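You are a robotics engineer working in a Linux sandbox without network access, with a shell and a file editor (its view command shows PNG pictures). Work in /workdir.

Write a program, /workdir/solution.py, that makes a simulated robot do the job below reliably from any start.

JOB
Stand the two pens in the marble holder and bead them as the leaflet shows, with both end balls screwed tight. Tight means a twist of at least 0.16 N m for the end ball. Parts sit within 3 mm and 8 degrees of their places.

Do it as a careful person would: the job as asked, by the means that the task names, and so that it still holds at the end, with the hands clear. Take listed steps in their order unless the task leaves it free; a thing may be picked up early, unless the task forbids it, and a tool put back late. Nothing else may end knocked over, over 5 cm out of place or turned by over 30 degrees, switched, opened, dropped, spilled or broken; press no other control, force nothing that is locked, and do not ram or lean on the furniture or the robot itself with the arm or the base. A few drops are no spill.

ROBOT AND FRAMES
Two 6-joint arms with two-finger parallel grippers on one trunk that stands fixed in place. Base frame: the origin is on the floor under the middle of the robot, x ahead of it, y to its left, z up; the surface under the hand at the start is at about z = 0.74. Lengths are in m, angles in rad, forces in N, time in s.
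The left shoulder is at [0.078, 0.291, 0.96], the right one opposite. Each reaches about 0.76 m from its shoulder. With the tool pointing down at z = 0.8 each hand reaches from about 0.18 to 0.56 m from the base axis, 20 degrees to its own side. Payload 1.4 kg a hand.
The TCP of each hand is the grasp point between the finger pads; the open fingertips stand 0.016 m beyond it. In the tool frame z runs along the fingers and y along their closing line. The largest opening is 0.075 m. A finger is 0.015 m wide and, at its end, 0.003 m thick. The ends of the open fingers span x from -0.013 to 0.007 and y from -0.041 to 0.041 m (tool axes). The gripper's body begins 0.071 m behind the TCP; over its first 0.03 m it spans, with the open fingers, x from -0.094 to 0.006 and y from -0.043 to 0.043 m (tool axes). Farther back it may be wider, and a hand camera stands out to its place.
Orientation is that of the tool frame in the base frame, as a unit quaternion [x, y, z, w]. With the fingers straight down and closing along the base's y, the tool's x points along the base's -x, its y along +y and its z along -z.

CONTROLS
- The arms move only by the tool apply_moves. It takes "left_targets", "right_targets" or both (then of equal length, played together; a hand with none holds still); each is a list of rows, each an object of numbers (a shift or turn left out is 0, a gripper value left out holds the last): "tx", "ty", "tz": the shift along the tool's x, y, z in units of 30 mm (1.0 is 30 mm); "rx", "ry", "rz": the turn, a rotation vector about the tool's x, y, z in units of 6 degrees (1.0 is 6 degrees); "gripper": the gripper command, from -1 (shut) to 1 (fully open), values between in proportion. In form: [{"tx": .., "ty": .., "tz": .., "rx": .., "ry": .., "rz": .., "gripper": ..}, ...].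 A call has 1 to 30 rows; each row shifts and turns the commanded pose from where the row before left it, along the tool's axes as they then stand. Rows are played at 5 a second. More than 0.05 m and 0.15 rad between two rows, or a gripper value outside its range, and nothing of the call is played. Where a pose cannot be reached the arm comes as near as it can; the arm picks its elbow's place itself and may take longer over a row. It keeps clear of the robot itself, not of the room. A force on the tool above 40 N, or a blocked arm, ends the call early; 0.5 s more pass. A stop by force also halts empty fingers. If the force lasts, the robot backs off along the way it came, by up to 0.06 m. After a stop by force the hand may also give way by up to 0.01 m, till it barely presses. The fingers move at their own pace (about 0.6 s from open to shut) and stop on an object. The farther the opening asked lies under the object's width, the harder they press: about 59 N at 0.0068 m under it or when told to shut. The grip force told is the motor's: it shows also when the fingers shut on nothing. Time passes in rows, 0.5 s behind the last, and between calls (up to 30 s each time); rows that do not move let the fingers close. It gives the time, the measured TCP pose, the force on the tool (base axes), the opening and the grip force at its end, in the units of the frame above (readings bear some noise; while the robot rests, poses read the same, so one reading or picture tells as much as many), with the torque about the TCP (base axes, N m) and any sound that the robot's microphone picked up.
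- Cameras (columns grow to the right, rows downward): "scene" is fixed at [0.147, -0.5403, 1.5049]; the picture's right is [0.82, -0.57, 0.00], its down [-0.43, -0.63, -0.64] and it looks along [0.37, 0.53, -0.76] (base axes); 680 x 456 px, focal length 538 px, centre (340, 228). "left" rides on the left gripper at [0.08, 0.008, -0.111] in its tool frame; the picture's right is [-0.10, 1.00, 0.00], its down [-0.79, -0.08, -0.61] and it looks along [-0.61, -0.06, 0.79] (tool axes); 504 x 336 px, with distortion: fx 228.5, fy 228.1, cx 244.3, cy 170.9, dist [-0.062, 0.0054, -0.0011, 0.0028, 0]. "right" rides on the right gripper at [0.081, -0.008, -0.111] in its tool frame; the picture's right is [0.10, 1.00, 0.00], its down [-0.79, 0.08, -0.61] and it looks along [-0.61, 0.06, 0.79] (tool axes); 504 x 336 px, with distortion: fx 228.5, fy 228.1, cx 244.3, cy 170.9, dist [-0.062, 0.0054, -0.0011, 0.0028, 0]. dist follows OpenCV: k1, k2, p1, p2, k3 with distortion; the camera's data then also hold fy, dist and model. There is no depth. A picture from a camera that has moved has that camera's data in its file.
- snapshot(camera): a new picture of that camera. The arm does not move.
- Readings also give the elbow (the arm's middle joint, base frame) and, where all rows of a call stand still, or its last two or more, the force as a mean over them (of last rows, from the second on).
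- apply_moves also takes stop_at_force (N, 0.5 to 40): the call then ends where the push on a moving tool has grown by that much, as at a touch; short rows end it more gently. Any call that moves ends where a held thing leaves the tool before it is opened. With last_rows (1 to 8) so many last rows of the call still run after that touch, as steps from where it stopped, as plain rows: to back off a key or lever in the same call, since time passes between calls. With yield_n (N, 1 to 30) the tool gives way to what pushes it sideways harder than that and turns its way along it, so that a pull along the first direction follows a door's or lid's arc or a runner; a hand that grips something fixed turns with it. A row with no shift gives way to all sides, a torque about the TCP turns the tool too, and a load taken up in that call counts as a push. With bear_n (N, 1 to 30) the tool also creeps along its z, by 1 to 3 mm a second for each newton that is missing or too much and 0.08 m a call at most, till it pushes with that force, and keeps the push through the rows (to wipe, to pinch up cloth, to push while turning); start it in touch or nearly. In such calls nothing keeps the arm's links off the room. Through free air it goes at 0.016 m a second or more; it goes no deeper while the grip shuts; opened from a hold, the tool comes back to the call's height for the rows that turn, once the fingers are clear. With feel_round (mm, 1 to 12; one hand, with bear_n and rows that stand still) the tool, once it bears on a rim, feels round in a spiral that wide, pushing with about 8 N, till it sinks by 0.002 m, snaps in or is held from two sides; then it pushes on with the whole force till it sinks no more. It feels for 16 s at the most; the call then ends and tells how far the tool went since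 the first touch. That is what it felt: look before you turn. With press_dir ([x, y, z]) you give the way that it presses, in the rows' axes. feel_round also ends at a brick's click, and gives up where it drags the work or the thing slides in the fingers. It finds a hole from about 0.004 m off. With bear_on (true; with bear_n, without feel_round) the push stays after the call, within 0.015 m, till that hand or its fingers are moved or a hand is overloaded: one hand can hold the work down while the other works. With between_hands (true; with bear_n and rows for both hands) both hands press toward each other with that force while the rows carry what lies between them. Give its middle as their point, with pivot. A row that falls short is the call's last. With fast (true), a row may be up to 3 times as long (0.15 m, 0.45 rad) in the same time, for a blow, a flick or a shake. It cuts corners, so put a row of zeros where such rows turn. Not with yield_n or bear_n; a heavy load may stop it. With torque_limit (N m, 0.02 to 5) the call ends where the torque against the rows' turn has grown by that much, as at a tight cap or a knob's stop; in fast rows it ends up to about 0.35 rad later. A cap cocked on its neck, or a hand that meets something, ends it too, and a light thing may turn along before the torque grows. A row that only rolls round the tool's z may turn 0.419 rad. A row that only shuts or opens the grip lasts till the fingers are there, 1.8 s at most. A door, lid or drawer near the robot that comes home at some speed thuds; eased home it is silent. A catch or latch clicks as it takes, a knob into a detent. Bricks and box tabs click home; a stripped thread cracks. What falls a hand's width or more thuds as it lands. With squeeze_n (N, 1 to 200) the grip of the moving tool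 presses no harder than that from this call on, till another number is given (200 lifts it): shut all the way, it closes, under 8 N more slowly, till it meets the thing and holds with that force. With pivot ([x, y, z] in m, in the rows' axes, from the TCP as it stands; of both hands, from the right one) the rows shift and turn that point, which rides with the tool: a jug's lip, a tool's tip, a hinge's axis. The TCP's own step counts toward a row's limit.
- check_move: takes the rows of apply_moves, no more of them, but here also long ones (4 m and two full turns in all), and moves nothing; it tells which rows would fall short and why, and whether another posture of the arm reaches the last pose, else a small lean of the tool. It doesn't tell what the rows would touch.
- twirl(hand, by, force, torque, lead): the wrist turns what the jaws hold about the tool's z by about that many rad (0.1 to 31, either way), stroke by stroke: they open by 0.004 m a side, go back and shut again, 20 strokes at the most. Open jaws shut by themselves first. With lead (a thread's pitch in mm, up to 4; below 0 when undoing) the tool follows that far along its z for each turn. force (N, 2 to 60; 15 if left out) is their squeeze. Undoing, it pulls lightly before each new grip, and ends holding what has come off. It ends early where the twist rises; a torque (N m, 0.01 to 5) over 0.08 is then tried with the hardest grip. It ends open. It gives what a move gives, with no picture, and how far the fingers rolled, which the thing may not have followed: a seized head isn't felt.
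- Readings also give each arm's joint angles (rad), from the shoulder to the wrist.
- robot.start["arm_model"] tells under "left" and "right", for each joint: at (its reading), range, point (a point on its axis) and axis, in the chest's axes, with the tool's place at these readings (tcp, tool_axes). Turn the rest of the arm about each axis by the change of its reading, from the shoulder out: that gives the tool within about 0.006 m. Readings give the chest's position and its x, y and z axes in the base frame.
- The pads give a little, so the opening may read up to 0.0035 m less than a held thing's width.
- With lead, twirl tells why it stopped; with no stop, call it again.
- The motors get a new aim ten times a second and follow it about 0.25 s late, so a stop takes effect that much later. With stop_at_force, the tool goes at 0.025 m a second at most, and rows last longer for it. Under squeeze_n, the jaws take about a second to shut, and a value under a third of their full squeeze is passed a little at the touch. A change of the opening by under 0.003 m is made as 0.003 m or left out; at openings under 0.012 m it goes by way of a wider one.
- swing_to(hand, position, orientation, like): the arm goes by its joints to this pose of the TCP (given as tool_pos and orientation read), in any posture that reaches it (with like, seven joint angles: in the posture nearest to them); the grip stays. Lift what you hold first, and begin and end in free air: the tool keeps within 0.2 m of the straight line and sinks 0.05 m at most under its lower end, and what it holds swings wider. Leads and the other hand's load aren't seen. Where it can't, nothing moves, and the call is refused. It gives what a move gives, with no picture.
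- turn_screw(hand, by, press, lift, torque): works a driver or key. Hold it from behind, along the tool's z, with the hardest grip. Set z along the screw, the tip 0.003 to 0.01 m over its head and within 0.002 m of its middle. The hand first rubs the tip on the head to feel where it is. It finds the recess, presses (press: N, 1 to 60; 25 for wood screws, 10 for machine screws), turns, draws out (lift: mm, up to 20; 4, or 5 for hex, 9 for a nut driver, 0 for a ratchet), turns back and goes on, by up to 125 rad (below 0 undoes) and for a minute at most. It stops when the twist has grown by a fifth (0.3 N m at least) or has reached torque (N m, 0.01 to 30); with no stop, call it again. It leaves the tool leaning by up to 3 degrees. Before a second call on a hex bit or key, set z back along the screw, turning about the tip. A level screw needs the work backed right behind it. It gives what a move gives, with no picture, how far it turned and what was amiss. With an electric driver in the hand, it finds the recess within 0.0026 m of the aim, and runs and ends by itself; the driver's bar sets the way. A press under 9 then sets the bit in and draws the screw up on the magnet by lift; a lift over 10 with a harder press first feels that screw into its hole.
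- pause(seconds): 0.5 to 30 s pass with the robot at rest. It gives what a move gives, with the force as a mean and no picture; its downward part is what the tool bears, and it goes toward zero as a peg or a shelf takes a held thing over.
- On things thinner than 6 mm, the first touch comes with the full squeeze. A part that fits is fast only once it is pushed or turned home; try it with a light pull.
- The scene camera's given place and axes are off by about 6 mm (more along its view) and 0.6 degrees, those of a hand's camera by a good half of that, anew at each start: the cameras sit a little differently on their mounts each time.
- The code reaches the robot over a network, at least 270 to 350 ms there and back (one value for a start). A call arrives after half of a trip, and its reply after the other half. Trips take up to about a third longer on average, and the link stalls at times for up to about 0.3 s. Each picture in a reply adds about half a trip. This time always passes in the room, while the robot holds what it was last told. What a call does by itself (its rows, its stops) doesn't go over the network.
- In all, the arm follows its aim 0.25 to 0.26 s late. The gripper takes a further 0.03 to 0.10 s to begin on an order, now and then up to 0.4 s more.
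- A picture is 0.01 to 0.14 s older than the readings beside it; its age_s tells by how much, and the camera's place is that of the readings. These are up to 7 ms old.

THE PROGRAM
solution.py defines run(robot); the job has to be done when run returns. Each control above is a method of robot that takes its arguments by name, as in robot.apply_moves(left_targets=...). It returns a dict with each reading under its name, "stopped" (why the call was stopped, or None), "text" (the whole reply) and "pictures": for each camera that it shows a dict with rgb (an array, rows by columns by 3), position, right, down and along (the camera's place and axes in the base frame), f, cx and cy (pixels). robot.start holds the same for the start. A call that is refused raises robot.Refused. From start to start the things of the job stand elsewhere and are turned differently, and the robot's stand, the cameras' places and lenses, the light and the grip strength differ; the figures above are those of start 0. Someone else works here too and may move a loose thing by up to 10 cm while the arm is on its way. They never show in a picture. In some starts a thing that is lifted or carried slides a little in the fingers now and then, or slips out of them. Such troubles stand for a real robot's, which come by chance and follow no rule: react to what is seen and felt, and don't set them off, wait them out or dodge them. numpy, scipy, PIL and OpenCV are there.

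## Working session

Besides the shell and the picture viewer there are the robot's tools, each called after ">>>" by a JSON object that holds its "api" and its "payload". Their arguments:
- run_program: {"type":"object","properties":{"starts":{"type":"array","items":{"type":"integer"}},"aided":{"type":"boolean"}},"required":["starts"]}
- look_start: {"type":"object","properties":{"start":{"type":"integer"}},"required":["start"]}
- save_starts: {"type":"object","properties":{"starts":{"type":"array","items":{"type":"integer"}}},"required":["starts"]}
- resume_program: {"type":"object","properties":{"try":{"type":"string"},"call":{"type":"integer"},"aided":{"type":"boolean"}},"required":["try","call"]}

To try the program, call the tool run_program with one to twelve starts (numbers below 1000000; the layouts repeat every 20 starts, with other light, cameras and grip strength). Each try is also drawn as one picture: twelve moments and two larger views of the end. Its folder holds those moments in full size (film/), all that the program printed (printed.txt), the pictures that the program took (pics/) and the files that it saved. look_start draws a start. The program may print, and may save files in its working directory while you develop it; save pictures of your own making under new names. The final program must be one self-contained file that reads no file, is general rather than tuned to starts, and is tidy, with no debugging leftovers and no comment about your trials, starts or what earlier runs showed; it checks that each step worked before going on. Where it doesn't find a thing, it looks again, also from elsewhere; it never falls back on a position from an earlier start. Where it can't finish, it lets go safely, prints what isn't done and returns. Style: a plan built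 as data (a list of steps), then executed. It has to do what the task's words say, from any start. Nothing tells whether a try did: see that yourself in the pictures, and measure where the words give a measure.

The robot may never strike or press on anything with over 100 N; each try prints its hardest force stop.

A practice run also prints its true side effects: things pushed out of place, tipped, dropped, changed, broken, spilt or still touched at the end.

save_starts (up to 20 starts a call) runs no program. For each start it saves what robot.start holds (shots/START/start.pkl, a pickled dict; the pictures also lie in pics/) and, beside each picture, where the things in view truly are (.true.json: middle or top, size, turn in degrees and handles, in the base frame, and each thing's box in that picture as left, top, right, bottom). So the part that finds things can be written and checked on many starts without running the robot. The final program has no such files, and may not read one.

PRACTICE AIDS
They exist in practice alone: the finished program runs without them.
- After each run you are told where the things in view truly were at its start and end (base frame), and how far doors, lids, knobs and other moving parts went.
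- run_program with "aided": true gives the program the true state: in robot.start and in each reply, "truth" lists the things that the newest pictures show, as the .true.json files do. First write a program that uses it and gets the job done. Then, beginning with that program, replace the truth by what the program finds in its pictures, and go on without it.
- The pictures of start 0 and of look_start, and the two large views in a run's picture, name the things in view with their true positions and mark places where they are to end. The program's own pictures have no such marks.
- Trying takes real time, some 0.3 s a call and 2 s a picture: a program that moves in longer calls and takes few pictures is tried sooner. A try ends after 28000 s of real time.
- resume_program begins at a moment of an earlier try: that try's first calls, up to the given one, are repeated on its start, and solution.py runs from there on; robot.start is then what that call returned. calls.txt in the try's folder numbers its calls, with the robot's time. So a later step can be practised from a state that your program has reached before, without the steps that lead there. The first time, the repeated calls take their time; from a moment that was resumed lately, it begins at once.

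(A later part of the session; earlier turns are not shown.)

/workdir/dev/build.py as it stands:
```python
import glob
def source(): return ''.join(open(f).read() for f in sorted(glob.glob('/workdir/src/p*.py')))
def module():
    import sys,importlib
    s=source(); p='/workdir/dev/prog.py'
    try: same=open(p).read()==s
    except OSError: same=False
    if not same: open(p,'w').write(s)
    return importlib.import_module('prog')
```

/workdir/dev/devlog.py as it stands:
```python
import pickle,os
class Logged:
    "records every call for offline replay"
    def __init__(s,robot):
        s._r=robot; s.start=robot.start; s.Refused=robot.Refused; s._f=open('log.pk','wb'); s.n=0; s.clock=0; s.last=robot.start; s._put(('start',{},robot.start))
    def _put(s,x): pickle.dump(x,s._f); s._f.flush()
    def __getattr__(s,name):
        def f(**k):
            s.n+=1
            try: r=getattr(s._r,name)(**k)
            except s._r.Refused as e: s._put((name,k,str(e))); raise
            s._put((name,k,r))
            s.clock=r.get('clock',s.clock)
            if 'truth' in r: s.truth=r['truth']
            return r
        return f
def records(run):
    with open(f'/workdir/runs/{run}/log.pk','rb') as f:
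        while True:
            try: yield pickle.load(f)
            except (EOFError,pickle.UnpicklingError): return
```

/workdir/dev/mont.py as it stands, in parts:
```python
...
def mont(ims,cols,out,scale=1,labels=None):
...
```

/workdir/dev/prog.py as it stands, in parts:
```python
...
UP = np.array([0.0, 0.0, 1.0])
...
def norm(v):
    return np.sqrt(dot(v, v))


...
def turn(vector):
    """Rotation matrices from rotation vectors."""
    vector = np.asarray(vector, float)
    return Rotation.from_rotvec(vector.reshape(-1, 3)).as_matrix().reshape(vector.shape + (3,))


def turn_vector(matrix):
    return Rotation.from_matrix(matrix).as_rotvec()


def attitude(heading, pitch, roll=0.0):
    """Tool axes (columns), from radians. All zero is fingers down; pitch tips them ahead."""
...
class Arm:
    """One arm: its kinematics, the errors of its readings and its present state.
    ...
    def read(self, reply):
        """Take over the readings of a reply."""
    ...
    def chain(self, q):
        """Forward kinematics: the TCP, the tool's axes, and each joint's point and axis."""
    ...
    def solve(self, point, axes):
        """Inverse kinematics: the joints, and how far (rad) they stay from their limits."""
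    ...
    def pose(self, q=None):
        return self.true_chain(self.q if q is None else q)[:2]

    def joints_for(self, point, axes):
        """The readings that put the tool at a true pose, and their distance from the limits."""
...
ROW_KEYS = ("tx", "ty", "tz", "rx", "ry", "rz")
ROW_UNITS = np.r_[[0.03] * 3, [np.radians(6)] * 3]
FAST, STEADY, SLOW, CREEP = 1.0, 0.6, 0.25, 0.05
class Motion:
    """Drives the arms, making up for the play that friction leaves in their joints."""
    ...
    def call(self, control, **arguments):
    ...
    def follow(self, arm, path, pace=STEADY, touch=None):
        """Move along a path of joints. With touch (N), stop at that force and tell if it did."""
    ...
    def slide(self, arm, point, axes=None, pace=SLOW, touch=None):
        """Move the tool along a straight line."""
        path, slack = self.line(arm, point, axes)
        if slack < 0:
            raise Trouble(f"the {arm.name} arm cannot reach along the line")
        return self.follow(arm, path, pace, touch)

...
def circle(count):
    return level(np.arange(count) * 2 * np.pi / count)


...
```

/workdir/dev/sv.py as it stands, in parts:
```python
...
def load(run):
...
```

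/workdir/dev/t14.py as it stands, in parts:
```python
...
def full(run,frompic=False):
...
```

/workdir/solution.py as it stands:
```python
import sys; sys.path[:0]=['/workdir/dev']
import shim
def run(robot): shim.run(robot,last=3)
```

>>> {"api": "run_program", "payload": {"starts": [15,9,12], "aided": true}}

```text
start 15: the program ran to its end; ended at 156 s after 73 calls; force stops 0; side effects: pn pen0 is still touched; picture: runs/033_start15/film.png
truly, at the start (base frame, m): marble pen holder middle [0.409, 0.103, 0.768], turned 165.0 degrees; beadable pen middle [0.243, 0.059, 0.758], turned -179.0 degrees; round bead middle [0.329, -0.202, 0.748], turned -45.0 degrees; disc bead middle [0.365, 0.272, 0.759], turned -99.0 degrees; melon bead middle [0.203, -0.068, 0.748], turned -79.0 degrees; disc bead middle [0.291, -0.079, 0.759], turned -88.0 degrees; round bead middle [0.202, 0.044, 0.748], turned 85.0 degrees; beadable pen middle [0.297, 0.059, 0.758], turned 1.0 degrees; round bead middle [0.22, 0.3, 0.748], turned 94.0 degrees; hexagon bead middle [0.393, -0.219, 0.748], turned -14.0 degrees; barrel bead middle [0.404, 0.259, 0.758], turned 148.0 degrees; hexagon bead middle [0.338, 0.024, 0.748], turned 165.0 degrees; end ball middle [0.243, 0.169, 0.749], turned -10.0 degrees; end ball middle [0.435, -0.042, 0.749], turned 151.0 degrees; spare bead middle [0.297, 0.226, 0.763], turned -99.0 degrees; pen rest middle [0.27, 0.088, 0.747], turned -90.0 degrees
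truly, at the end (base frame, m): marble pen holder middle [0.409, 0.103, 0.768], turned 165.0 degrees; beadable pen middle [0.275, 0.398, 1.006], turned -138.0 degrees; round bead middle [0.329, -0.202, 0.748], turned -45.0 degrees; disc bead middle [0.365, 0.272, 0.759], turned -99.0 degrees; melon bead middle [0.203, -0.068, 0.748], turned -79.0 degrees; disc bead middle [0.291, -0.079, 0.759], turned -88.0 degrees; round bead middle [0.202, 0.044, 0.748], turned 85.0 degrees; beadable pen middle [0.297, 0.059, 0.758], turned 0.0 degrees; round bead middle [0.22, 0.3, 0.748], turned 94.0 degrees; hexagon bead middle [0.393, -0.219, 0.748], turned -14.0 degrees; barrel bead middle [0.404, 0.259, 0.758], turned 148.0 degrees; hexagon bead middle [0.338, 0.024, 0.748], turned 165.0 degrees; end ball middle [0.243, 0.169, 0.749], turned -10.0 degrees; end ball middle [0.435, -0.042, 0.749], turned 151.0 degrees; letter tile middle [0.324, -0.44, 0.769], turned -90.0 degrees; letter tile middle [0.37, -0.44, 0.769], turned -90.0 degrees
Trouble: the target is not where it was
Not done: stand the gold pen in the holder; stand the purple pen in the holder; thread a pink round on the gold pen

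start 9: the program ran to its end; ended at 163 s after 75 calls; force stops 0; side effects: pn pen0 is still touched; picture: runs/033_start9/film.png
truly, at the start (base frame, m): marble pen holder middle [0.381, 0.04, 0.768], turned -77.0 degrees; beadable pen middle [0.238, -0.005, 0.758], turned -175.0 degrees; round bead middle [0.331, -0.297, 0.748], turned -131.0 degrees; disc bead middle [0.325, 0.218, 0.759], turned -90.0 degrees; melon bead middle [0.194, -0.133, 0.748], turned -151.0 degrees; disc bead middle [0.264, -0.163, 0.759], turned -90.0 degrees; round bead middle [0.36, 0.27, 0.748], turned -108.0 degrees; beadable pen middle [0.291, -0.001, 0.758], turned 5.0 degrees; round bead middle [0.438, 0.184, 0.758], turned -54.0 degrees; hexagon bead middle [0.195, -0.047, 0.748], turned -151.0 degrees; barrel bead middle [0.221, 0.138, 0.748], turned -94.0 degrees; hexagon bead middle [0.402, -0.096, 0.748], turned 161.0 degrees; end ball middle [0.424, 0.259, 0.749], turned -52.0 degrees; end ball middle [0.462, 0.058, 0.749], turned 151.0 degrees; pen rest middle [0.262, 0.026, 0.747], turned -86.0 degrees; spare bead middle [0.265, 0.162, 0.763], turned -90.0 degrees
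truly, at the end (base frame, m): marble pen holder middle [0.381, 0.04, 0.768], turned -77.0 degrees; beadable pen middle [0.261, 0.393, 1.025], turned 3.0 degrees; round bead middle [0.331, -0.297, 0.748], turned -131.0 degrees; disc bead middle [0.325, 0.218, 0.759], turned -90.0 degrees; disc bead middle [0.264, -0.163, 0.759], turned -90.0 degrees; round bead middle [0.36, 0.27, 0.748], turned -108.0 degrees; beadable pen middle [0.291, -0.001, 0.758], turned 4.0 degrees; round bead middle [0.438, 0.184, 0.758], turned -54.0 degrees; hexagon bead middle [0.195, -0.047, 0.748], turned -151.0 degrees; barrel bead middle [0.221, 0.138, 0.748], turned -94.0 degrees; hexagon bead middle [0.402, -0.096, 0.748], turned 161.0 degrees; end ball middle [0.424, 0.259, 0.749], turned -52.0 degrees; end ball middle [0.462, 0.058, 0.749], turned 151.0 degrees; letter tile middle [0.278, -0.49, 0.769], turned -90.0 degrees; letter tile middle [0.232, -0.49, 0.769], turned -90.0 degrees; letter tile middle [0.324, -0.49, 0.769], turned -90.0 degrees
Trouble: the target is not where it was
Not done: stand the gold pen in the holder; stand the purple pen in the holder; thread a pink round on the gold pen

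start 12: the program ran to its end; ended at 150 s after 71 calls; force stops 0; side effects: pn pen0 is still touched; picture: runs/033_start12/film.png
truly, at the start (base frame, m): marble pen holder middle [0.436, -0.062, 0.768], turned -48.0 degrees; beadable pen middle [0.238, -0.055, 0.758], turned 179.0 degrees; round bead middle [0.343, -0.015, 0.748], turned -155.0 degrees; disc bead middle [0.305, 0.163, 0.759], turned -93.0 degrees; melon bead middle [0.351, -0.308, 0.748], turned 51.0 degrees; disc bead middle [0.255, -0.191, 0.759], turned -87.0 degrees; round bead middle [0.348, 0.216, 0.748], turned 162.0 degrees; beadable pen middle [0.291, -0.057, 0.758], turned -1.0 degrees; round bead middle [0.351, 0.081, 0.758], turned 9.0 degrees; hexagon bead middle [0.302, -0.305, 0.748], turned 10.0 degrees; barrel bead middle [0.492, 0.082, 0.748], turned -137.0 degrees; hexagon bead middle [0.176, -0.198, 0.748], turned -154.0 degrees; end ball middle [0.303, 0.216, 0.749], turned 34.0 degrees; end ball middle [0.356, -0.209, 0.759], turned 92.0 degrees; spare bead middle [0.241, 0.11, 0.763], turned -93.0 degrees; bead board middle [0.333, 0.133, 0.751], turned -93.0 degrees
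truly, at the end (base frame, m): marble pen holder middle [0.436, -0.062, 0.768], turned -48.0 degrees; beadable pen middle [0.249, 0.4, 1.024], turned -12.0 degrees; round bead middle [0.343, -0.015, 0.748], turned -155.0 degrees; disc bead middle [0.305, 0.163, 0.759], turned -93.0 degrees; melon bead middle [0.351, -0.308, 0.748], turned 51.0 degrees; disc bead middle [0.255, -0.191, 0.759], turned -87.0 degrees; round bead middle [0.348, 0.216, 0.748], turned 162.0 degrees; beadable pen middle [0.292, -0.057, 0.758], turned -2.0 degrees; round bead middle [0.351, 0.081, 0.758], turned 9.0 degrees; hexagon bead middle [0.302, -0.305, 0.748], turned 10.0 degrees; barrel bead middle [0.492, 0.082, 0.748], turned -137.0 degrees; hexagon bead middle [0.176, -0.198, 0.748], turned -154.0 degrees; end ball middle [0.303, 0.216, 0.749], turned 34.0 degrees; end ball middle [0.356, -0.209, 0.759], turned 92.0 degrees; letter tile middle [0.324, -0.54, 0.769], turned -90.0 degrees; letter tile middle [0.37, -0.54, 0.769], turned -90.0 degrees
Trouble: the target is not where it was
Not done: stand the gold pen in the holder; stand the purple pen in the holder; thread a pink round on the gold pen
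```

```bash
cd /workdir; for r in runs/033*; do echo $r; sed -n '/CHECKPOINT 1/,$p' $r/notes.txt; done; ls runs/033_start15/pics | tail -8; tail -5 runs/033_start15/calls.txt
cat > dev/last.py <<'E'
"last.py run count [upto]: montage of the last pictures of a run"
import sys,glob; from mont import mont
f=sorted(glob.glob(f'/workdir/runs/{sys.argv[1]}/pics/*.png')); n=int(sys.argv[2])
print(f[-n:])
E
cat dev/mont.py
```

```text
runs/033_start12
44 77 CHECKPOINT 1 cpu 20
44 77 STEP stand gold 1
46 100 track [0.6 -1.1 2] 0.529
50 106 gold 0.412 0.511 0 1.53
50 106 gold 0.474 0.511 0 -1.62
65 133 picked gold left [-2.9 -0 7.8] 2.2
65 133 watched 9.03 0.0324 -82.8
70 146 PRINT Trouble: the target is not where it was
70 146 PRINT Not done: stand the gold pen in the holder; stand the purple pen in the holder; thread a pink round on the gold pen
71 150 END cpu 21
runs/033_start15
44 79 CHECKPOINT 1 cpu 20
44 79 STEP stand gold 1
46 101 track [0.5 -0.3 5.1] 0.476
50 107 gold 0.506 0.408 0 1.56
50 107 gold 0.521 0.408 0 -1.57
64 130 picked gold left [-2.4 0 7.9] 1.9
64 130 watched 0.562 0.134 9.81
71 148 track [-0.2 0 9.4] 0.457
71 148 pen right 0 0
71 148 PRINT Trouble: the target is not where it was
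71 148 PRINT Not done: stand the gold pen in the holder; stand the purple pen in the holder; thread a pink round on the gold pen
73 156 END cpu 21
runs/033_start9
44 77 CHECKPOINT 1 cpu 21
44 77 STEP stand gold 1
46 100 track [0.5 0.5 3.8] 0.514
51 111 gold 0.39 0.37 0 1.66
51 111 gold 0.474 0.37 0 -1.48
51 111 gold 0.139 0.223 0 1.57
51 111 gold 0.312 0.223 0 -1.64
66 137 picked gold left [-3.6 0 5.4] 1.9
66 137 watched 0.459 0.0528 4.87
73 154 track [-0.1 -2.6 -1.9] 0.391
73 154 pen right 0 0
73 154 PRINT Trouble: the target is not where it was
73 154 PRINT Not done: stand the gold pen in the holder; stand the purple pen in the holder; thread a pink round on the gold pen
75 163 END cpu 22
064_left.json
064_left.png
069_left.json
069_left.png
071_left.json
071_left.png
090_right.json
090_right.png
69 146.6 s apply_moves
70 147.9 s apply_moves
71 148.4 s snapshot
72 151.9 s apply_moves
73 156.2 s apply_moves
import sys,cv2,numpy as np,glob,os
def mont(ims,cols,out,scale=1,labels=None):
    ims=[cv2.resize(i,None,fx=scale,fy=scale,interpolation=cv2.INTER_CUBIC) if scale!=1 else i.copy() for i in ims]
    H=max(i.shape[0] for i in ims);W=max(i.shape[1] for i in ims)
    rows=(len(ims)+cols-1)//cols
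    M=np.zeros((rows*H,cols*W,3),np.uint8)
    for k,i in enumerate(ims):
        if labels: cv2.putText(i,str(labels[k]),(3,13),0,0.45,(0,255,0),1)
        M[k//cols*H:k//cols*H+i.shape[0],k%cols*W:k%cols*W+i.shape[1]]=i
    cv2.imwrite(out,M)
if __name__=='__main__':
    fs=sys.argv[4:]
    mont([cv2.imread(f) for f in fs],int(sys.argv[2]),sys.argv[1],float(sys.argv[3]),[os.path.basename(f) for f in fs])
```

```bash
cd /workdir; cat > dev/pics.py <<'E'
"pics.py out cols scale run:call[,call..] ...: montage of logged snapshots, turned upright"
import sys,cv2; from mont import mont; from devlog import records
import numpy as np,glob,os
ims=[];lab=[]
for a in sys.argv[4:]:
    run,calls=a.split(':'); run=os.path.basename(glob.glob('/workdir/runs/'+run+'*')[0]); calls=[int(c) for c in calls.split(',')]
    first=int(open(f'/workdir/runs/{run}/notes.txt').readline().split()[0])
    for i,(n,k,r) in enumerate(records(run)):
        if i+first in calls and n=='snapshot': ims.append(np.ascontiguousarray(r['pictures'][k['camera']]['rgb'][::-1,::-1,::-1])); lab.append(f"{run} {i+first} {k['camera']}")
mont(ims,int(sys.argv[2]),'/workdir/tmp/'+sys.argv[1],float(sys.argv[3]),lab)
E
cd dev; python3 pics.py a.png 3 0.9 033_start15:56,59,71 033_start9:58,61,73; sed -n 44,75p ../runs/033_start15/calls.txt | tr '\n' ';'
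```

```text
44 78.6 s apply_moves;45 101.1 s apply_moves;46 101.5 s snapshot;47 103.5 s apply_moves;48 103.9 s snapshot;49 107.0 s apply_moves;50 107.5 s snapshot;51 112.7 s apply_moves;52 114.0 s apply_moves;53 115.3 s apply_moves;54 115.6 s snapshot;55 117.7 s apply_moves;56 118.0 s snapshot;57 119.6 s apply_moves;58 120.9 s apply_moves;59 122.2 s apply_moves;60 124.4 s apply_moves;61 125.7 s apply_moves;62 127.0 s apply_moves;63 128.6 s apply_moves;64 130.1 s apply_moves;65 134.7 s apply_moves;66 139.3 s apply_moves;67 143.6 s apply_moves;68 145.3 s apply_moves;69 146.6 s apply_moves;70 147.9 s apply_moves;71 148.4 s snapshot;72 151.9 s apply_moves;73 156.2 s apply_moves;
```

View /workdir/tmp/a.png

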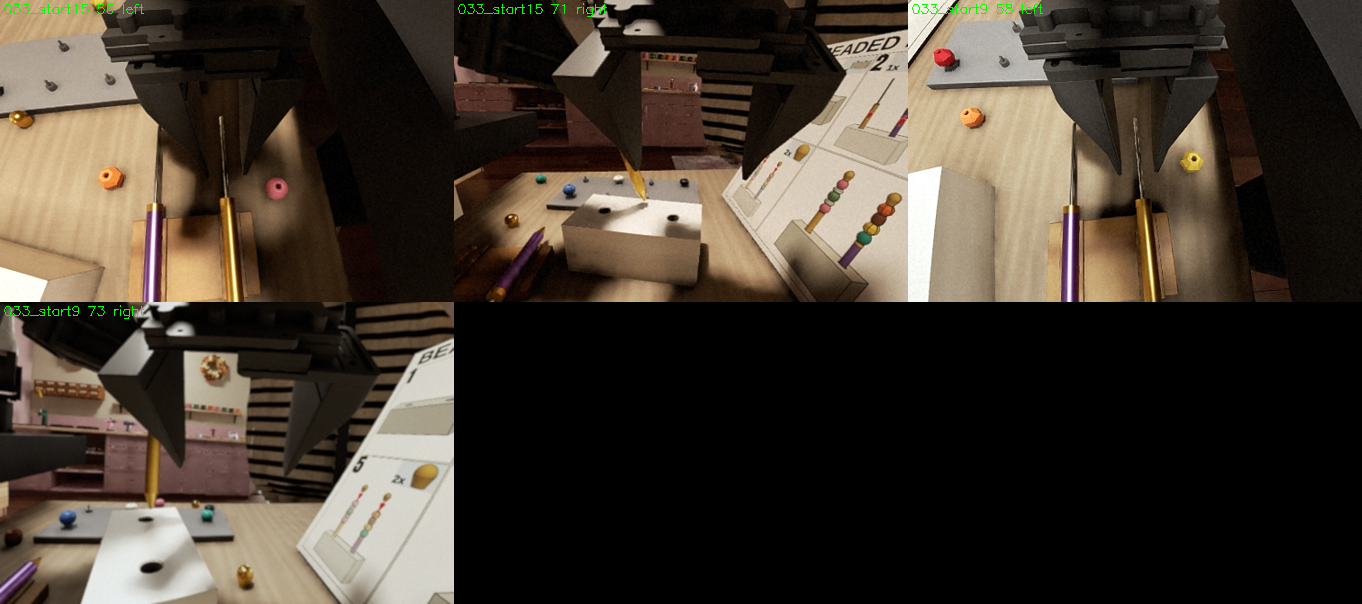

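```bash
cd /workdir/dev; cat > t26.py <<'E'
from sv import *
for run in ['033_start15','033_start9','033_start12']:
    job,n=pickle.load(open(f'/workdir/runs/{run}/step01.pk','rb')); print(run)
    for i,(nm,k,r) in enumerate(records(run)):
        if i<58: continue
        if 'left_tool_pos' in r:
            for a in job.arms: a.read(r)
        a=job.arms[0]; p,R=a.pose()
        pens=[t for t in r.get('truth',[]) if 'beadable' in t['name']]
        t=min(pens,key=lambda t:norm(p-t['centre'])) if pens else None
        print(i,nm[:4],len(k.get('left_targets',[])),'w %.1f f %.0f'%(a.width*1e3,a.squeeze),'pitch %.0f'%np.degrees(np.arccos(-R[2,2])),t and ((t['centre']-p)@R*1e3).round(),t and t['tilt'],r.get('sound',''))
E
python3 t26.py
```

```text
033_start15
58 appl 2 w 24.0 f 0 pitch 14 [29. 13. 34.] 90 
59 appl 2 w 24.0 f 0 pitch 16 [22. 16. 38.] 90 
60 appl 4 w 24.0 f 0 pitch 14 [34. 13. 10.] 90 
61 appl 2 w 24.0 f 0 pitch 16 [30. 15. 17.] 90 
62 appl 1 w 1.9 f 50 pitch 16 [30. 16. 17.] 90 
63 appl 3 w 1.9 f 50 pitch 16 [29. 15. 18.] 90 
64 appl 3 w 1.9 f 50 pitch 15 [30. 16. 18.] 90 
65 appl 18 w 2.2 f 50 pitch 42 [21.  5. 45.] 33 
66 appl 18 w 2.2 f 50 pitch 74 [26. -3. 47.] 18 
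67 appl 0 w 2.2 f 50 pitch 74 [27. -3. 47.] 18 
68 appl 4 w 2.2 f 50 pitch 74 [26. -2. 48.] 17 
69 appl 2 w 2.2 f 51 pitch 74 [26. -3. 46.] 18 
70 appl 2 w 2.2 f 49 pitch 74 [26. -2. 47.] 17 
71 snap 0 w 2.2 f 49 pitch 74 [26. -2. 47.] 17 
72 appl 12 w 2.2 f 50 pitch 30 [19. -3. 41.] 27 
73 appl 0 w 2.2 f 50 pitch 30 [19. -3. 41.] 27 
033_start9
58 snap 0 w 75.0 f 0 pitch 29 [ 160. -402.  235.] 90 
59 appl 2 w 23.6 f 0 pitch 16 [18.  5. 34.] 90 
60 appl 2 w 23.6 f 0 pitch 14 [24.  0. 33.] 90 
61 appl 2 w 23.6 f 0 pitch 16 [18.  5. 34.] 90 
62 appl 4 w 23.6 f 0 pitch 15 [28.  2. 11.] 90 
63 appl 2 w 23.6 f 0 pitch 16 [24.  4. 13.] 90 
64 appl 1 w 1.9 f 53 pitch 16 [24.  3. 13.] 90 
65 appl 3 w 1.9 f 53 pitch 16 [24.  3. 13.] 90 
66 appl 3 w 1.9 f 52 pitch 15 [25.  5. 14.] 90 
67 appl 17 w 1.9 f 53 pitch 44 [22. -2. 18.] 45 
68 appl 17 w 1.9 f 52 pitch 75 [26. -6. 21.] 1 
69 appl 0 w 2.1 f 53 pitch 75 [26. -7. 21.] 0 
70 appl 4 w 2.1 f 53 pitch 75 [26. -6. 20.] 1 
71 appl 2 w 2.1 f 54 pitch 74 [26. -6. 22.] 1 
72 appl 2 w 2.1 f 53 pitch 75 [26. -7. 21.] 0 
73 snap 0 w 2.1 f 53 pitch 75 [26. -7. 21.] 0 
74 appl 14 w 2.1 f 53 pitch 30 [17. -4. 20.] 45 
75 appl 0 w 2.1 f 53 pitch 30 [17. -4. 20.] 45 
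033_start12
58 appl 2 w 24.0 f 0 pitch 11 [27. -0. 33.] 90 
59 appl 2 w 24.0 f 0 pitch 11 [41. -4. 29.] 90 
60 appl 2 w 24.0 f 0 pitch 11 [27.  0. 32.] 90 
61 appl 4 w 24.0 f 0 pitch 12 [39.  1.  6.] 90 
62 appl 2 w 24.0 f 0 pitch 11 [33.  2. 11.] 90 
63 appl 1 w 2.2 f 53 pitch 11 [33.  2. 12.] 90 
64 appl 3 w 2.2 f 53 pitch 11 [32.  2. 12.] 90 
65 appl 3 w 2.2 f 53 pitch 11 [33.  2. 13.] 90 
66 appl 18 w 2.2 f 54 pitch 43 [30.  3.  9.] 42 
67 appl 17 w 2.2 f 53 pitch 85 [26.  2.  8.] 1 
68 appl 4 w 2.2 f 53 pitch 85 [26.  2.  8.] 1 
69 appl 2 w 2.2 f 53 pitch 84 [27.  4.  7.] 1 
70 appl 2 w 2.2 f 53 pitch 85 [26.  2.  9.] 1 
71 appl 18 w 2.2 f 53 pitch 29 [27.  4. 16.] 55 
```

```bash
cd /workdir/dev; cat > t27.py <<'E'
from sv import *
def trace(run,name,first=0):
    "commanded and read joints per call"
    out=[]
    for i,(nm,k,r) in enumerate(records(run)):
        if nm=='start': a=Arm(name,r); P,R=a.chain(a.q)[:2]; continue
        if nm!='apply_moves' or isinstance(r,str): continue
        q0=a.q.copy(); a.read(r); rows=k.get(name+'_targets')
        if not rows: continue
        c0=a.solve(P,R)[0]
        for row in rows:
            s=np.array([row.get(x,0) for x in ROW_KEYS])*ROW_UNITS; P=P+R@s[:3]; R=R@turn(s[3:])
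        c=a.solve(P,R)[0]
        out.append((i,len(rows),c0,c,q0,a.q.copy(),r['stopped'],'stop_at_force' in k))
        if r['stopped']: P,R=a.chain(a.q)[:2]
    return out
if __name__=='__main__':
  for run in sys.argv[1:]:
    print(run)
    for i,n,c0,c,q0,q,st,_ in trace(run,'left'):
        if i>50: print(i,n,'dcmd',((c-c0)*1e3).round().astype(int),'dq',((q-q0)*1e3).round().astype(int),'cmd-q',((c-q)*1e3).round().astype(int))
E
python3 t27.py 033_start12 033_start15
```

```text
033_start12
52 19 dcmd [1746 1317 -746  -38  363  -85] dq [1744 1316 -741  -41  353  -86] cmd-q [ -2   6 -11   9   2  -6]
53 1 dcmd [0 0 0 0 0 0] dq [ 1  7 -9  7  2 -1] cmd-q [-3 -1 -2  2  0 -5]
54 2 dcmd [ -8 -17  12  44 -12  19] dq [ -8 -17  14  39  -9  13] cmd-q [-3 -1 -4  7 -2  0]
56 6 dcmd [   8   67   43 -151   17  -11] dq [   7   66   41 -145   13   -7] cmd-q [-2  0 -1  1  2 -4]
58 2 dcmd [ -7 -15  10  39 -16  12] dq [ -5 -13  11  38  -9   9] cmd-q [-3 -2 -2  2 -5  0]
59 2 dcmd [  7  10  -5 -47  13 -12] dq [  6   8 -10 -44   9  -6] cmd-q [-2 -1  3 -2  0 -6]
60 2 dcmd [ -7 -10  14  44 -16  10] dq [ -7  -7  11  45 -13   3] cmd-q [-3 -4  6 -2 -3  1]
61 4 dcmd [   9   47   18 -106   17   -1] dq [   6   43   21 -104   14    5] cmd-q [ 0  0  3 -4  0 -5]
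62 2 dcmd [ -5  -8 -11  46 -17 -12] dq [ -4  -8  -4  36 -14 -15] cmd-q [-1 -1 -4  6 -2 -2]
63 1 dcmd [0 0 0 0 0 0] dq [ 0  1 -2  3  0  0] cmd-q [-1 -2 -2  3 -2 -2]
64 3 dcmd [ -1 -26 -13  39   0  -1] dq [ -1 -27 -11  35   0   1] cmd-q [-1  0 -4  7 -2 -4]
65 3 dcmd [ -2 -66 -62 128   0  -2] dq [  0 -63 -66 133   0  -2] cmd-q [-3 -3  0  2 -2 -4]
66 18 dcmd [-374 -335  298 -677 -551  128] dq [-376 -336  302 -675 -551  120] cmd-q [-1 -2 -4  0 -2  5]
67 17 dcmd [ -393   -92   749 -1402  -581   134] dq [ -391   -96   743 -1392  -584   139] cmd-q [ -2   2   3 -10   0   0]
68 4 dcmd [ -7  68   7 -69 -17 -12] dq [ -7  71  13 -85 -14  -4] cmd-q [-2  0 -3  6 -3 -7]
69 2 dcmd [  8  -9 -13  40  17   3] dq [  9 -10 -15  50  17  -7] cmd-q [-3  1 -2 -4 -3  3]
70 2 dcmd [ -9  14  17 -58 -20  13] dq [ -9  16  13 -57 -21  14] cmd-q [-4 -1  3 -5 -3  2]
71 18 dcmd [-946 -913 -325 2190  846 -148] dq [-945 -916 -318 2183  842 -140] cmd-q [-4  2 -5  2  0 -7]
033_start15
51 19 dcmd [  138   260  -326   364    27 -1697] dq [  134   257  -322   357    26 -1692] cmd-q [ 4  8 -7  4  1 -5]
52 1 dcmd [0 0 0 0 0 0] dq [ 0 -1  3 -1 -2 -9] cmd-q [ 4  9 -9  5  3  4]
53 2 dcmd [  3   5  -7 -41   3  20] dq [  6  11 -15 -32   4  20] cmd-q [ 1  3 -2 -4  2  3]
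55 5 dcmd [ -6  68  54 -98  -6 -15] dq [  -4   60   61 -104   -4  -13] cmd-q [ 0 12 -8  3  0  1]
57 2 dcmd [  7  11 -26  33   8  14] dq [  5  16 -32  35   4  12] cmd-q [ 1  7 -3  1  4  3]
58 2 dcmd [ -7 -11  21 -50  -8 -14] dq [ -5  -6  16 -43  -4 -13] cmd-q [-1  1  2 -6  0  2]
59 2 dcmd [  6   2 -11  41  10  14] dq [ 6 -5  0 30  9 16] cmd-q [-1  9 -9  4  0  0]
60 4 dcmd [ -8  59  17 -98 -16 -17] dq [ -7  61  14 -96 -11 -16] cmd-q [-1  7 -7  2 -5 -1]
61 2 dcmd [  8 -12 -14  46  15  15] dq [  6  -4 -18  45   9  13] cmd-q [ 0 -1 -2  3  1  1]
62 1 dcmd [0 0 0 0 0 0] dq [ 0 -1  1  0  0  0] cmd-q [ 0  0 -3  3  1  1]
63 3 dcmd [ -2 -34  -8  41   0  -2] dq [ -2 -29 -16  45   0   0] cmd-q [ 1 -5  5 -1  1  0]
64 3 dcmd [  2 -92 -37 130  -1   2] dq [  3 -99 -28 125   0  -1] cmd-q [ 0  1 -4  4 -1  3]
65 18 dcmd [-107 -499  512 -743  526  544] dq [-106 -501  509 -702  493  558] cmd-q [  0   3  -1 -37  32 -10]
66 18 dcmd [ -73 -266  478 -746  398  413] dq [ -76 -273  485 -787  422  396] cmd-q [ 3 10 -8  4  8  7]
68 4 dcmd [  4  79  30 -94   8   3] dq [  5  82  21 -75  11  12] cmd-q [  1   8   1 -15   4  -3]
69 2 dcmd [ -6  -9  10 -19 -13 -17] dq [ -4  -4  11 -29  -6 -18] cmd-q [-1  3 -1 -6 -3 -3]
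70 2 dcmd [  6   7 -10  34  13  17] dq [ 4  8 -7 23  9  8] cmd-q [ 2  2 -3  4  1  6]
72 12 dcmd [-1440  -410  -688  1580 -1208  -802] dq [-1439  -399  -696  1585 -1207  -792] cmd-q [ 1 -9  5  0  0 -3]
```

```bash
cd /workdir/dev; cat > t28.py <<'E'
from t27 import *
for run in [os.path.basename(d) for d in sorted(glob.glob('/workdir/runs/03[13]*'))]:
    for name in('left','right'):
        T=[t for t in trace(run,name) if t[1]>2]
        S=np.array([np.sign(t[3]-t[2])*(np.abs(t[3]-t[2])>.03) for t in T]); E=np.array([t[3]-t[5] for t in T])*1e3
        fit=[np.linalg.lstsq(np.c_[S[:,j],np.ones(len(S))],E[:,j],rcond=None)[0] for j in range(6)]
        res=[1.48*np.median(np.abs(E[:,j]-np.c_[S[:,j],np.ones(len(S))]@fit[j])) for j in range(6)]
        print(run[-7:],name[0],len(T),'lag',np.array(fit)[:,0].round(1),'off',np.array(fit)[:,1].round(1),'sd',np.round(res,1))
E
python3 t28.py; grep -n "play\|deadband\|friction" *.py | grep -v prog.py | head -20
```

```text
start60 l 34 lag [0.5 2.4 2.3 3.  2.2 2.7] off [ 0.  -0.6  0.8  0.5  0.3  1.3] sd [4.1 2.7 4.4 3.6 2.3 5.1]
start60 r 37 lag [-0.1  1.3  1.7  1.7  1.7  3. ] off [-1.3  1.4 -2.9  3.3  0.1 -1.9] sd [2.8 5.3 6.  5.3 2.8 3.3]
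start61 l 44 lag [-0.5  3.1  2.7  0.7  2.1  2.2] off [ 0.6  1.4 -2.7  1.6  2.4  2.1] sd [2.9 4.3 5.9 5.7 2.2 2.9]
start61 r 29 lag [0.3 2.2 1.1 1.7 2.4 1.3] off [-0.9 -1.1  2.1 -0.5  0.6  0.9] sd [2.6 3.9 4.2 2.8 2.  2.1]
start62 l 38 lag [2.  0.8 0.3 1.8 2.7 2.9] off [-0.4 -0.8  1.  -0.7 -0.5 -1.5] sd [2.8 4.  5.4 5.4 3.3 2.4]
start62 r 30 lag [-0.1  2.8  2.   2.7  3.3  3.8] off [ 0.3  2.4 -3.5  0.9  2.2 -0.4] sd [2.8 2.2 4.3 4.3 2.3 4.7]
start65 l 40 lag [0.2 0.8 0.  1.8 2.1 4. ] off [-2.3  1.5 -1.8  1.4 -0.8 -0.9] sd [ 2.4  5.  11.9  8.1  3.3  2.6]
start65 r 27 lag [ 0.7  1.7 -0.3  2.4  1.9  3.6] off [-0.8  1.3 -3.2  1.3 -0.1 -1.6] sd [2.3 4.1 7.3 4.8 2.8 2.6]
start71 l 36 lag [-0.6  3.1  2.3  0.6  3.   2.1] off [ 3.4  0.3 -0.5 -0.7  1.7  2.6] sd [2.3 4.7 5.7 5.7 3.1 3.4]
start71 r 34 lag [0.7 1.5 0.4 3.2 3.3 2.8] off [-0.7 -0.1  3.6 -2.6  1.3  0.1] sd [1.7 4.  4.7 4.3 3.4 3.9]
start77 l 32 lag [ 1.3  2.8  3.2 -0.7  3.4  2.3] off [-1.8 -2.   1.6  0.9 -2.1 -1.1] sd [2.3 4.5 6.7 7.6 2.5 4.4]
start77 r 39 lag [-0.3  1.3  0.5  2.7  3.2  3.7] off [-1.4  1.6 -1.1 -1.5  1.5 -1.9] sd [2.2 3.  5.7 4.5 1.9 3.5]
start78 l 34 lag [0.2 3.5 4.  2.9 3.  3.1] off [ 0.6  0.8  1.4 -1.6  1.2  0.8] sd [2.3 3.5 6.6 6.  2.2 3.1]
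start78 r 34 lag [-0.4  1.3  0.9  1.1  2.8  2.7] off [-0.8  1.7  0.4 -0.5  0.8  0.9] sd [1.8 4.3 4.7 7.  3.6 3.3]
start79 l 30 lag [-0.9  2.  -0.8  1.7  1.8  2.6] off [ 1.8 -1.4  3.2 -1.   2.4  4. ] sd [2.6 3.6 5.2 3.7 3.1 4.2]
start79 r 40 lag [ 0.5  0.2 -2.8  0.3  3.7  1.2] off [ 0.2 -3.5  7.3 -5.   0.1  0.7] sd [2.4 4.3 9.9 8.8 2.1 4.7]
start12 l 21 lag [0.7 1.6 2.6 2.1 2.6 3.8] off [-2.3  1.1 -2.5  2.3 -1.4 -3. ] sd [1.2 3.8 2.9 3.5 2.6 2.2]
start12 r 16 lag [-0.2  1.3  0.6  0.6  1.9  3.6] off [ 1.7  2.2 -2.3  1.2  3.   0.3] sd [2.1 2.2 4.  2.8 1.3 2.6]
start15 l 24 lag [-0.   2.9  0.1  2.1  3.7  2.3] off [ 1.1  3.7 -2.9 -0.9  2.7  0.4] sd [1.6 2.6 6.2 6.2 4.  3.2]
start15 r 14 lag [-1.1  2.8  1.7  1.7  2.8  3. ] off [ 0.8  1.6 -0.6 -1.8  0.8  1.6] sd [3.6 4.4 5.2 3.4 2.6 2.6]
_start9 l 24 lag [0.9 2.4 1.5 2.4 5.2 0.8] off [-0.8 -1.5  0.7 -0.9  0.1  0. ] sd [2.5 4.1 3.  5.  2.2 4. ]
_start9 r 16 lag [0.  1.9 0.3 3.5 2.8 2.1] off [ 1.6  0.8 -1.4  1.5  0.2  0.7] sd [3.  3.7 6.2 5.1 3.6 4.7]
devlog.py:3:    "records every call for offline replay"
replay.py:1:"a robot that replays a log; raises End when the calls part from it"
replay.py:4:class Replay:
t16.py:2:from replay import *
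t16.py:6:    O=Observer(Replay(run)); O.survey(); O.motion.robot=None; pickle.dump(O,open(f,'wb')); return O
t19.py:4:O=Observer(Replay(RUNS[0])); cProfile.run('O.survey()','/tmp/prof'); pstats.Stats('/tmp/prof').sort_stats('cumtime').print_stats(22)
t20.py:2:from replay import *
t20.py:9:    rb=Replay(run); O=Observer(rb); O.survey(); S=O.scene; out=[]; T={}
```

```bash
cd /workdir; cat > dev/hyst.py <<'E'
import sys; sys.path[:0]=['/workdir/dev']
from prog import *
import pickle
def run(robot):
    M=Motion(robot); a=M.arms[0]; a.play=np.zeros(6); out=[]
    q0=a.joints_for(np.array([.45,.12,.93]),attitude(-.4,.35))[0]
    M.follow(a,q0[None],FAST); M.call('pause',seconds=1)
    def step(d,n,tag,zero=0):
        rows=[]
        for _ in range(n):
            aim=a.aim+d/n; (b,c),(o,w)=a.chain([a.aim,aim])[:2]
            rows.append(dict(zip(ROW_KEYS,(np.r_[o.T@(c-b),turn_vector(o.T@w)]/ROW_UNITS).tolist()))); a.aim=aim
        M.call('apply_moves',left_targets=rows+[{'tx':0}]*zero); out.append((tag,a.aim-q0,a.q-q0,a.force))
    s=np.array([1,1,-1,1,1,1])*1e-3
    for size,n,count in((2,1,10),(6,1,4),(6,4,4),(24,1,1),(24,6,1)):
        for sign in(1,-1,1,-1):
            for _ in range(count): step(sign*size*s,n,f'{size}/{n}')
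        M.call('pause',seconds=2); out.append(('pause',a.aim-q0,a.q-q0,a.force))
    pickle.dump(out,open('hyst.pk','wb'))
E
echo "import sys; sys.path[:0]=['/workdir/dev']
from hyst import run" > solution.py
```

```text
(no output)
```

>>> {"api": "run_program", "payload": {"starts": [12,0], "aided": true}}

```text
start 12: the program ran to its end; ended at 115 s after 87 calls; force stops 0; side effects: none; picture: runs/034_start12/film.png
truly, at the start (base frame, m): marble pen holder middle [0.436, -0.062, 0.768], turned -48.0 degrees; beadable pen middle [0.238, -0.055, 0.758], turned 179.0 degrees; round bead middle [0.343, -0.015, 0.748], turned -155.0 degrees; disc bead middle [0.305, 0.163, 0.759], turned -93.0 degrees; melon bead middle [0.351, -0.308, 0.748], turned 51.0 degrees; disc bead middle [0.255, -0.191, 0.759], turned -87.0 degrees; round bead middle [0.348, 0.216, 0.748], turned 162.0 degrees; beadable pen middle [0.291, -0.057, 0.758], turned -1.0 degrees; round bead middle [0.351, 0.081, 0.758], turned 9.0 degrees; hexagon bead middle [0.302, -0.305, 0.748], turned 10.0 degrees; barrel bead middle [0.492, 0.082, 0.748], turned -137.0 degrees; hexagon bead middle [0.176, -0.198, 0.748], turned -154.0 degrees; end ball middle [0.303, 0.216, 0.749], turned 34.0 degrees; end ball middle [0.356, -0.209, 0.759], turned 92.0 degrees; spare bead middle [0.241, 0.11, 0.763], turned -93.0 degrees; bead board middle [0.333, 0.133, 0.751], turned -93.0 degrees
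truly, at the end (base frame, m): marble pen holder middle [0.436, -0.062, 0.768], turned -48.0 degrees; beadable pen middle [0.238, -0.055, 0.758], turned 179.0 degrees; round bead middle [0.343, -0.015, 0.748], turned -155.0 degrees; disc bead middle [0.305, 0.163, 0.759], turned -93.0 degrees; melon bead middle [0.351, -0.308, 0.748], turned 51.0 degrees; disc bead middle [0.255, -0.191, 0.759], turned -87.0 degrees; round bead middle [0.348, 0.216, 0.748], turned 162.0 degrees; beadable pen middle [0.291, -0.057, 0.758], turned -1.0 degrees; round bead middle [0.351, 0.081, 0.758], turned 9.0 degrees; hexagon bead middle [0.302, -0.305, 0.748], turned 10.0 degrees; barrel bead middle [0.492, 0.082, 0.748], turned -137.0 degrees; hexagon bead middle [0.176, -0.198, 0.748], turned -154.0 degrees; end ball middle [0.303, 0.216, 0.749], turned 34.0 degrees; end ball middle [0.356, -0.209, 0.759], turned 92.0 degrees; spare bead middle [0.424, 0.156, 0.759], turned -93.0 degrees; bead board middle [0.333, 0.133, 0.751], turned -93.0 degrees

start 0: the program ran to its end; ended at 112 s after 87 calls; force stops 0; side effects: none; picture: runs/034_start0/film.png
truly, at the start (base frame, m): marble pen holder middle [0.501, -0.004, 0.768], turned 142.0 degrees; beadable pen middle [0.332, -0.058, 0.758], turned -176.0 degrees; round bead middle [0.315, -0.286, 0.748], turned -178.0 degrees; disc bead middle [0.437, 0.17, 0.759], turned -95.0 degrees; melon bead middle [0.517, -0.283, 0.748], turned -86.0 degrees; disc bead middle [0.365, -0.192, 0.759], turned -90.0 degrees; round bead middle [0.452, 0.245, 0.748], turned 104.0 degrees; beadable pen middle [0.385, -0.055, 0.758], turned 4.0 degrees; round bead middle [0.337, 0.236, 0.748], turned -97.0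 degrees; hexagon bead middle [0.4, -0.298, 0.748], turned -143.0 degrees; barrel bead middle [0.465, 0.107, 0.758], turned 9.0 degrees; hexagon bead middle [0.278, -0.036, 0.748], turned -119.0 degrees; end ball middle [0.301, 0.231, 0.749], turned 146.0 degrees; end ball middle [0.464, -0.127, 0.749], turned -136.0 degrees; pen rest middle [0.357, -0.028, 0.747], turned -87.0 degrees; spare bead middle [0.373, 0.119, 0.763], turned -95.0 degrees
truly, at the end (base frame, m): marble pen holder middle [0.501, -0.004, 0.768], turned 142.0 degrees; beadable pen middle [0.332, -0.058, 0.758], turned -176.0 degrees; round bead middle [0.315, -0.286, 0.748], turned -178.0 degrees; disc bead middle [0.437, 0.17, 0.759], turned -95.0 degrees; melon bead middle [0.517, -0.283, 0.748], turned -86.0 degrees; disc bead middle [0.365, -0.192, 0.759], turned -90.0 degrees; round bead middle [0.452, 0.245, 0.748], turned 104.0 degrees; beadable pen middle [0.385, -0.055, 0.758], turned 4.0 degrees; round bead middle [0.337, 0.236, 0.748], turned -97.0 degrees; hexagon bead middle [0.4, -0.298, 0.748], turned -143.0 degrees; barrel bead middle [0.465, 0.107, 0.758], turned 9.0 degrees; hexagon bead middle [0.278, -0.036, 0.748], turned -119.0 degrees; end ball middle [0.301, 0.231, 0.749], turned 146.0 degrees; end ball middle [0.464, -0.127, 0.749], turned -136.0 degrees; spare bead middle [0.373, 0.119, 0.763], turned -95.0 degrees; bead board middle [0.465, 0.14, 0.751], turned -95.0 degrees
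```

```bash
cd /workdir; python3 - <<'E'
import pickle,numpy as np,cv2
im=np.full((2*330,1500,3),255,np.uint8)
for k,r in enumerate(['034_start12','034_start0']):
    o=pickle.load(open(f'runs/{r}/hyst.pk','rb')); C=np.array([x[1] for x in o])*1e3; Q=np.array([x[2] for x in o])*1e3
    s=np.array([1,1,-1,1,1,1]); C*=s; Q*=s
    for j in range(6):
        ox,oy=(j%3)*500,k*330+(j//3)*165+120
        for A,col in((C,(160,160,160)),(Q,(0,0,255))):
            P=np.c_[ox+10+np.arange(len(A))*5.6,oy-A[:,j]*3.2].astype(np.int32); cv2.polylines(im,[P],False,col,1)
            for p in P: cv2.circle(im,tuple(map(int,p)),1,col,-1)
        cv2.putText(im,f'{r} j{j}',(ox+5,oy-105),0,.4,(0,0,0))
cv2.imwrite('tmp/a.png',im)
E
```

```text
(no output)
```

View /workdir/tmp/a.png

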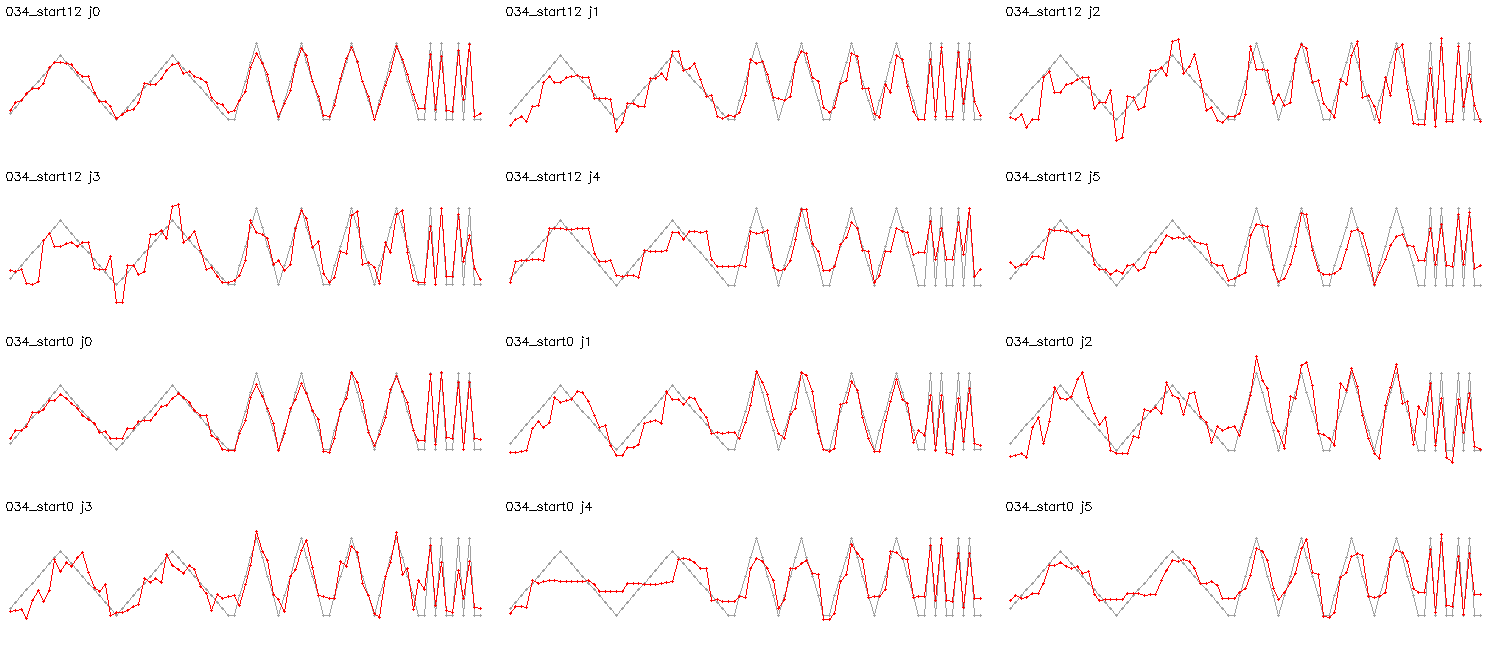

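```bash
cd /workdir; cat > dev/hyst.py <<'E'
import sys; sys.path[:0]=['/workdir/dev']
from prog import *
import pickle
np.set_printoptions(precision=1,suppress=True)
def run(robot):
    M=Motion(robot); a=M.arms[0]; rng=np.random.default_rng(0); f=open('out.txt','w')
    P=np.array([.45,.12,.93]); R=attitude(-.4,.35)
    M.follow(a,a.joints_for(P,R)[0][None],FAST)
    def shift(d,n=1):
        ax=a.chain(a.aim)[1]; p=a.chain(a.aim)[0]; a.aim=a.solve(p+d,ax)[0]
        M.call('apply_moves',left_targets=[dict(zip(ROW_KEYS,(np.r_[ax.T@d/n,0,0,0]/ROW_UNITS).tolist()))]*n)
    for mode in ('none','some','cart','cart.7'):
        a.play=np.array([1,2,2,3,3,3])*1e-3*(mode=='some'); a.lag=np.zeros(6); E=[]; D=[]
        for k in range(7):
            T=P+rng.normal(0,.002,3); M.slide(a,T+.02*UP,R); M.slide(a,T,R); e=[]
            for i in range(5):
                e.append(norm((a.pose()[0]-T)[:2])*1e3)
                if i==4: break
                if mode[:4]=='cart': shift((T-a.pose()[0])*(.7 if '.' in mode else 1))
                else: M.slide(a,T,R)
            E.append(e); p=a.pose()[0]; M.slide(a,p-.008*UP,R,touch=10); D.append((a.pose()[0]-p+.008*UP)*1e3)
        print(mode,'\n',np.array(E).T,'\ndrift',np.array(D).T,file=f,flush=True)
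E
echo
```

```text
(no output)
```

>>> {"api": "run_program", "payload": {"starts": [12,3], "aided": true}}

```text
start 12: the program ran to its end; ended at 256 s after 197 calls; force stops 0; side effects: none; picture: runs/035_start12/film.png
truly, at the start (base frame, m): marble pen holder middle [0.436, -0.062, 0.768], turned -48.0 degrees; beadable pen middle [0.238, -0.055, 0.758], turned 179.0 degrees; round bead middle [0.343, -0.015, 0.748], turned -155.0 degrees; disc bead middle [0.305, 0.163, 0.759], turned -93.0 degrees; melon bead middle [0.351, -0.308, 0.748], turned 51.0 degrees; disc bead middle [0.255, -0.191, 0.759], turned -87.0 degrees; round bead middle [0.348, 0.216, 0.748], turned 162.0 degrees; beadable pen middle [0.291, -0.057, 0.758], turned -1.0 degrees; round bead middle [0.351, 0.081, 0.758], turned 9.0 degrees; hexagon bead middle [0.302, -0.305, 0.748], turned 10.0 degrees; barrel bead middle [0.492, 0.082, 0.748], turned -137.0 degrees; hexagon bead middle [0.176, -0.198, 0.748], turned -154.0 degrees; end ball middle [0.303, 0.216, 0.749], turned 34.0 degrees; end ball middle [0.356, -0.209, 0.759], turned 92.0 degrees; spare bead middle [0.241, 0.11, 0.763], turned -93.0 degrees; bead board middle [0.333, 0.133, 0.751], turned -93.0 degrees
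truly, at the end (base frame, m): marble pen holder middle [0.436, -0.062, 0.768], turned -48.0 degrees; beadable pen middle [0.238, -0.055, 0.758], turned 179.0 degrees; round bead middle [0.343, -0.015, 0.748], turned -155.0 degrees; disc bead middle [0.305, 0.163, 0.759], turned -93.0 degrees; melon bead middle [0.351, -0.308, 0.748], turned 51.0 degrees; disc bead middle [0.255, -0.191, 0.759], turned -87.0 degrees; round bead middle [0.348, 0.216, 0.748], turned 162.0 degrees; beadable pen middle [0.291, -0.057, 0.758], turned -1.0 degrees; round bead middle [0.351, 0.081, 0.758], turned 9.0 degrees; hexagon bead middle [0.302, -0.305, 0.748], turned 10.0 degrees; barrel bead middle [0.492, 0.082, 0.748], turned -137.0 degrees; hexagon bead middle [0.176, -0.198, 0.748], turned -154.0 degrees; end ball middle [0.303, 0.216, 0.749], turned 34.0 degrees; end ball middle [0.356, -0.209, 0.759], turned 92.0 degrees; spare bead middle [0.424, 0.156, 0.759], turned -93.0 degrees; bead board middle [0.333, 0.133, 0.751], turned -93.0 degrees

start 3: the program ran to its end; ended at 248 s after 197 calls; force stops 0; side effects: none; picture: runs/035_start3/film.png
truly, at the start (base frame, m): marble pen holder middle [0.544, -0.061, 0.768], turned -172.0 degrees; beadable pen middle [0.34, -0.069, 0.758], turned 179.0 degrees; round bead middle [0.283, -0.168, 0.748], turned -23.0 degrees; disc bead middle [0.425, 0.118, 0.759], turned -90.0 degrees; melon bead middle [0.383, -0.312, 0.758], turned -152.0 degrees; disc bead middle [0.404, -0.278, 0.759], turned -93.0 degrees; round bead middle [0.519, 0.157, 0.748], turned -106.0 degrees; beadable pen middle [0.394, -0.071, 0.758], turned -1.0 degrees; round bead middle [0.306, 0.154, 0.748], turned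 36.0 degrees; hexagon bead middle [0.498, -0.203, 0.748], turned -78.0 degrees; barrel bead middle [0.576, 0.011, 0.748], turned 109.0 degrees; hexagon bead middle [0.401, -0.203, 0.748], turned -103.0 degrees; end ball middle [0.305, 0.076, 0.749], turned 93.0 degrees; end ball middle [0.304, -0.11, 0.749], turned 137.0 degrees; spare bead middle [0.365, 0.062, 0.763], turned -90.0 degrees; pen rest middle [0.368, -0.041, 0.747], turned -92.0 degrees
truly, at the end (base frame, m): marble pen holder middle [0.544, -0.061, 0.768], turned -172.0 degrees; beadable pen middle [0.34, -0.069, 0.758], turned 179.0 degrees; round bead middle [0.283, -0.168, 0.748], turned -23.0 degrees; disc bead middle [0.425, 0.118, 0.759], turned -90.0 degrees; melon bead middle [0.383, -0.312, 0.758], turned -152.0 degrees; disc bead middle [0.404, -0.278, 0.759], turned -93.0 degrees; round bead middle [0.519, 0.157, 0.748], turned -106.0 degrees; beadable pen middle [0.394, -0.071, 0.758], turned -1.0 degrees; round bead middle [0.306, 0.154, 0.748], turned 36.0 degrees; hexagon bead middle [0.498, -0.203, 0.748], turned -78.0 degrees; barrel bead middle [0.576, 0.011, 0.748], turned 109.0 degrees; hexagon bead middle [0.401, -0.203, 0.748], turned -103.0 degrees; end ball middle [0.305, 0.076, 0.749], turned 93.0 degrees; end ball middle [0.304, -0.11, 0.749], turned 137.0 degrees; bead board middle [0.455, 0.09, 0.751], turned -90.0 degrees; spare bead middle [0.365, 0.062, 0.763], turned -90.0 degrees
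```

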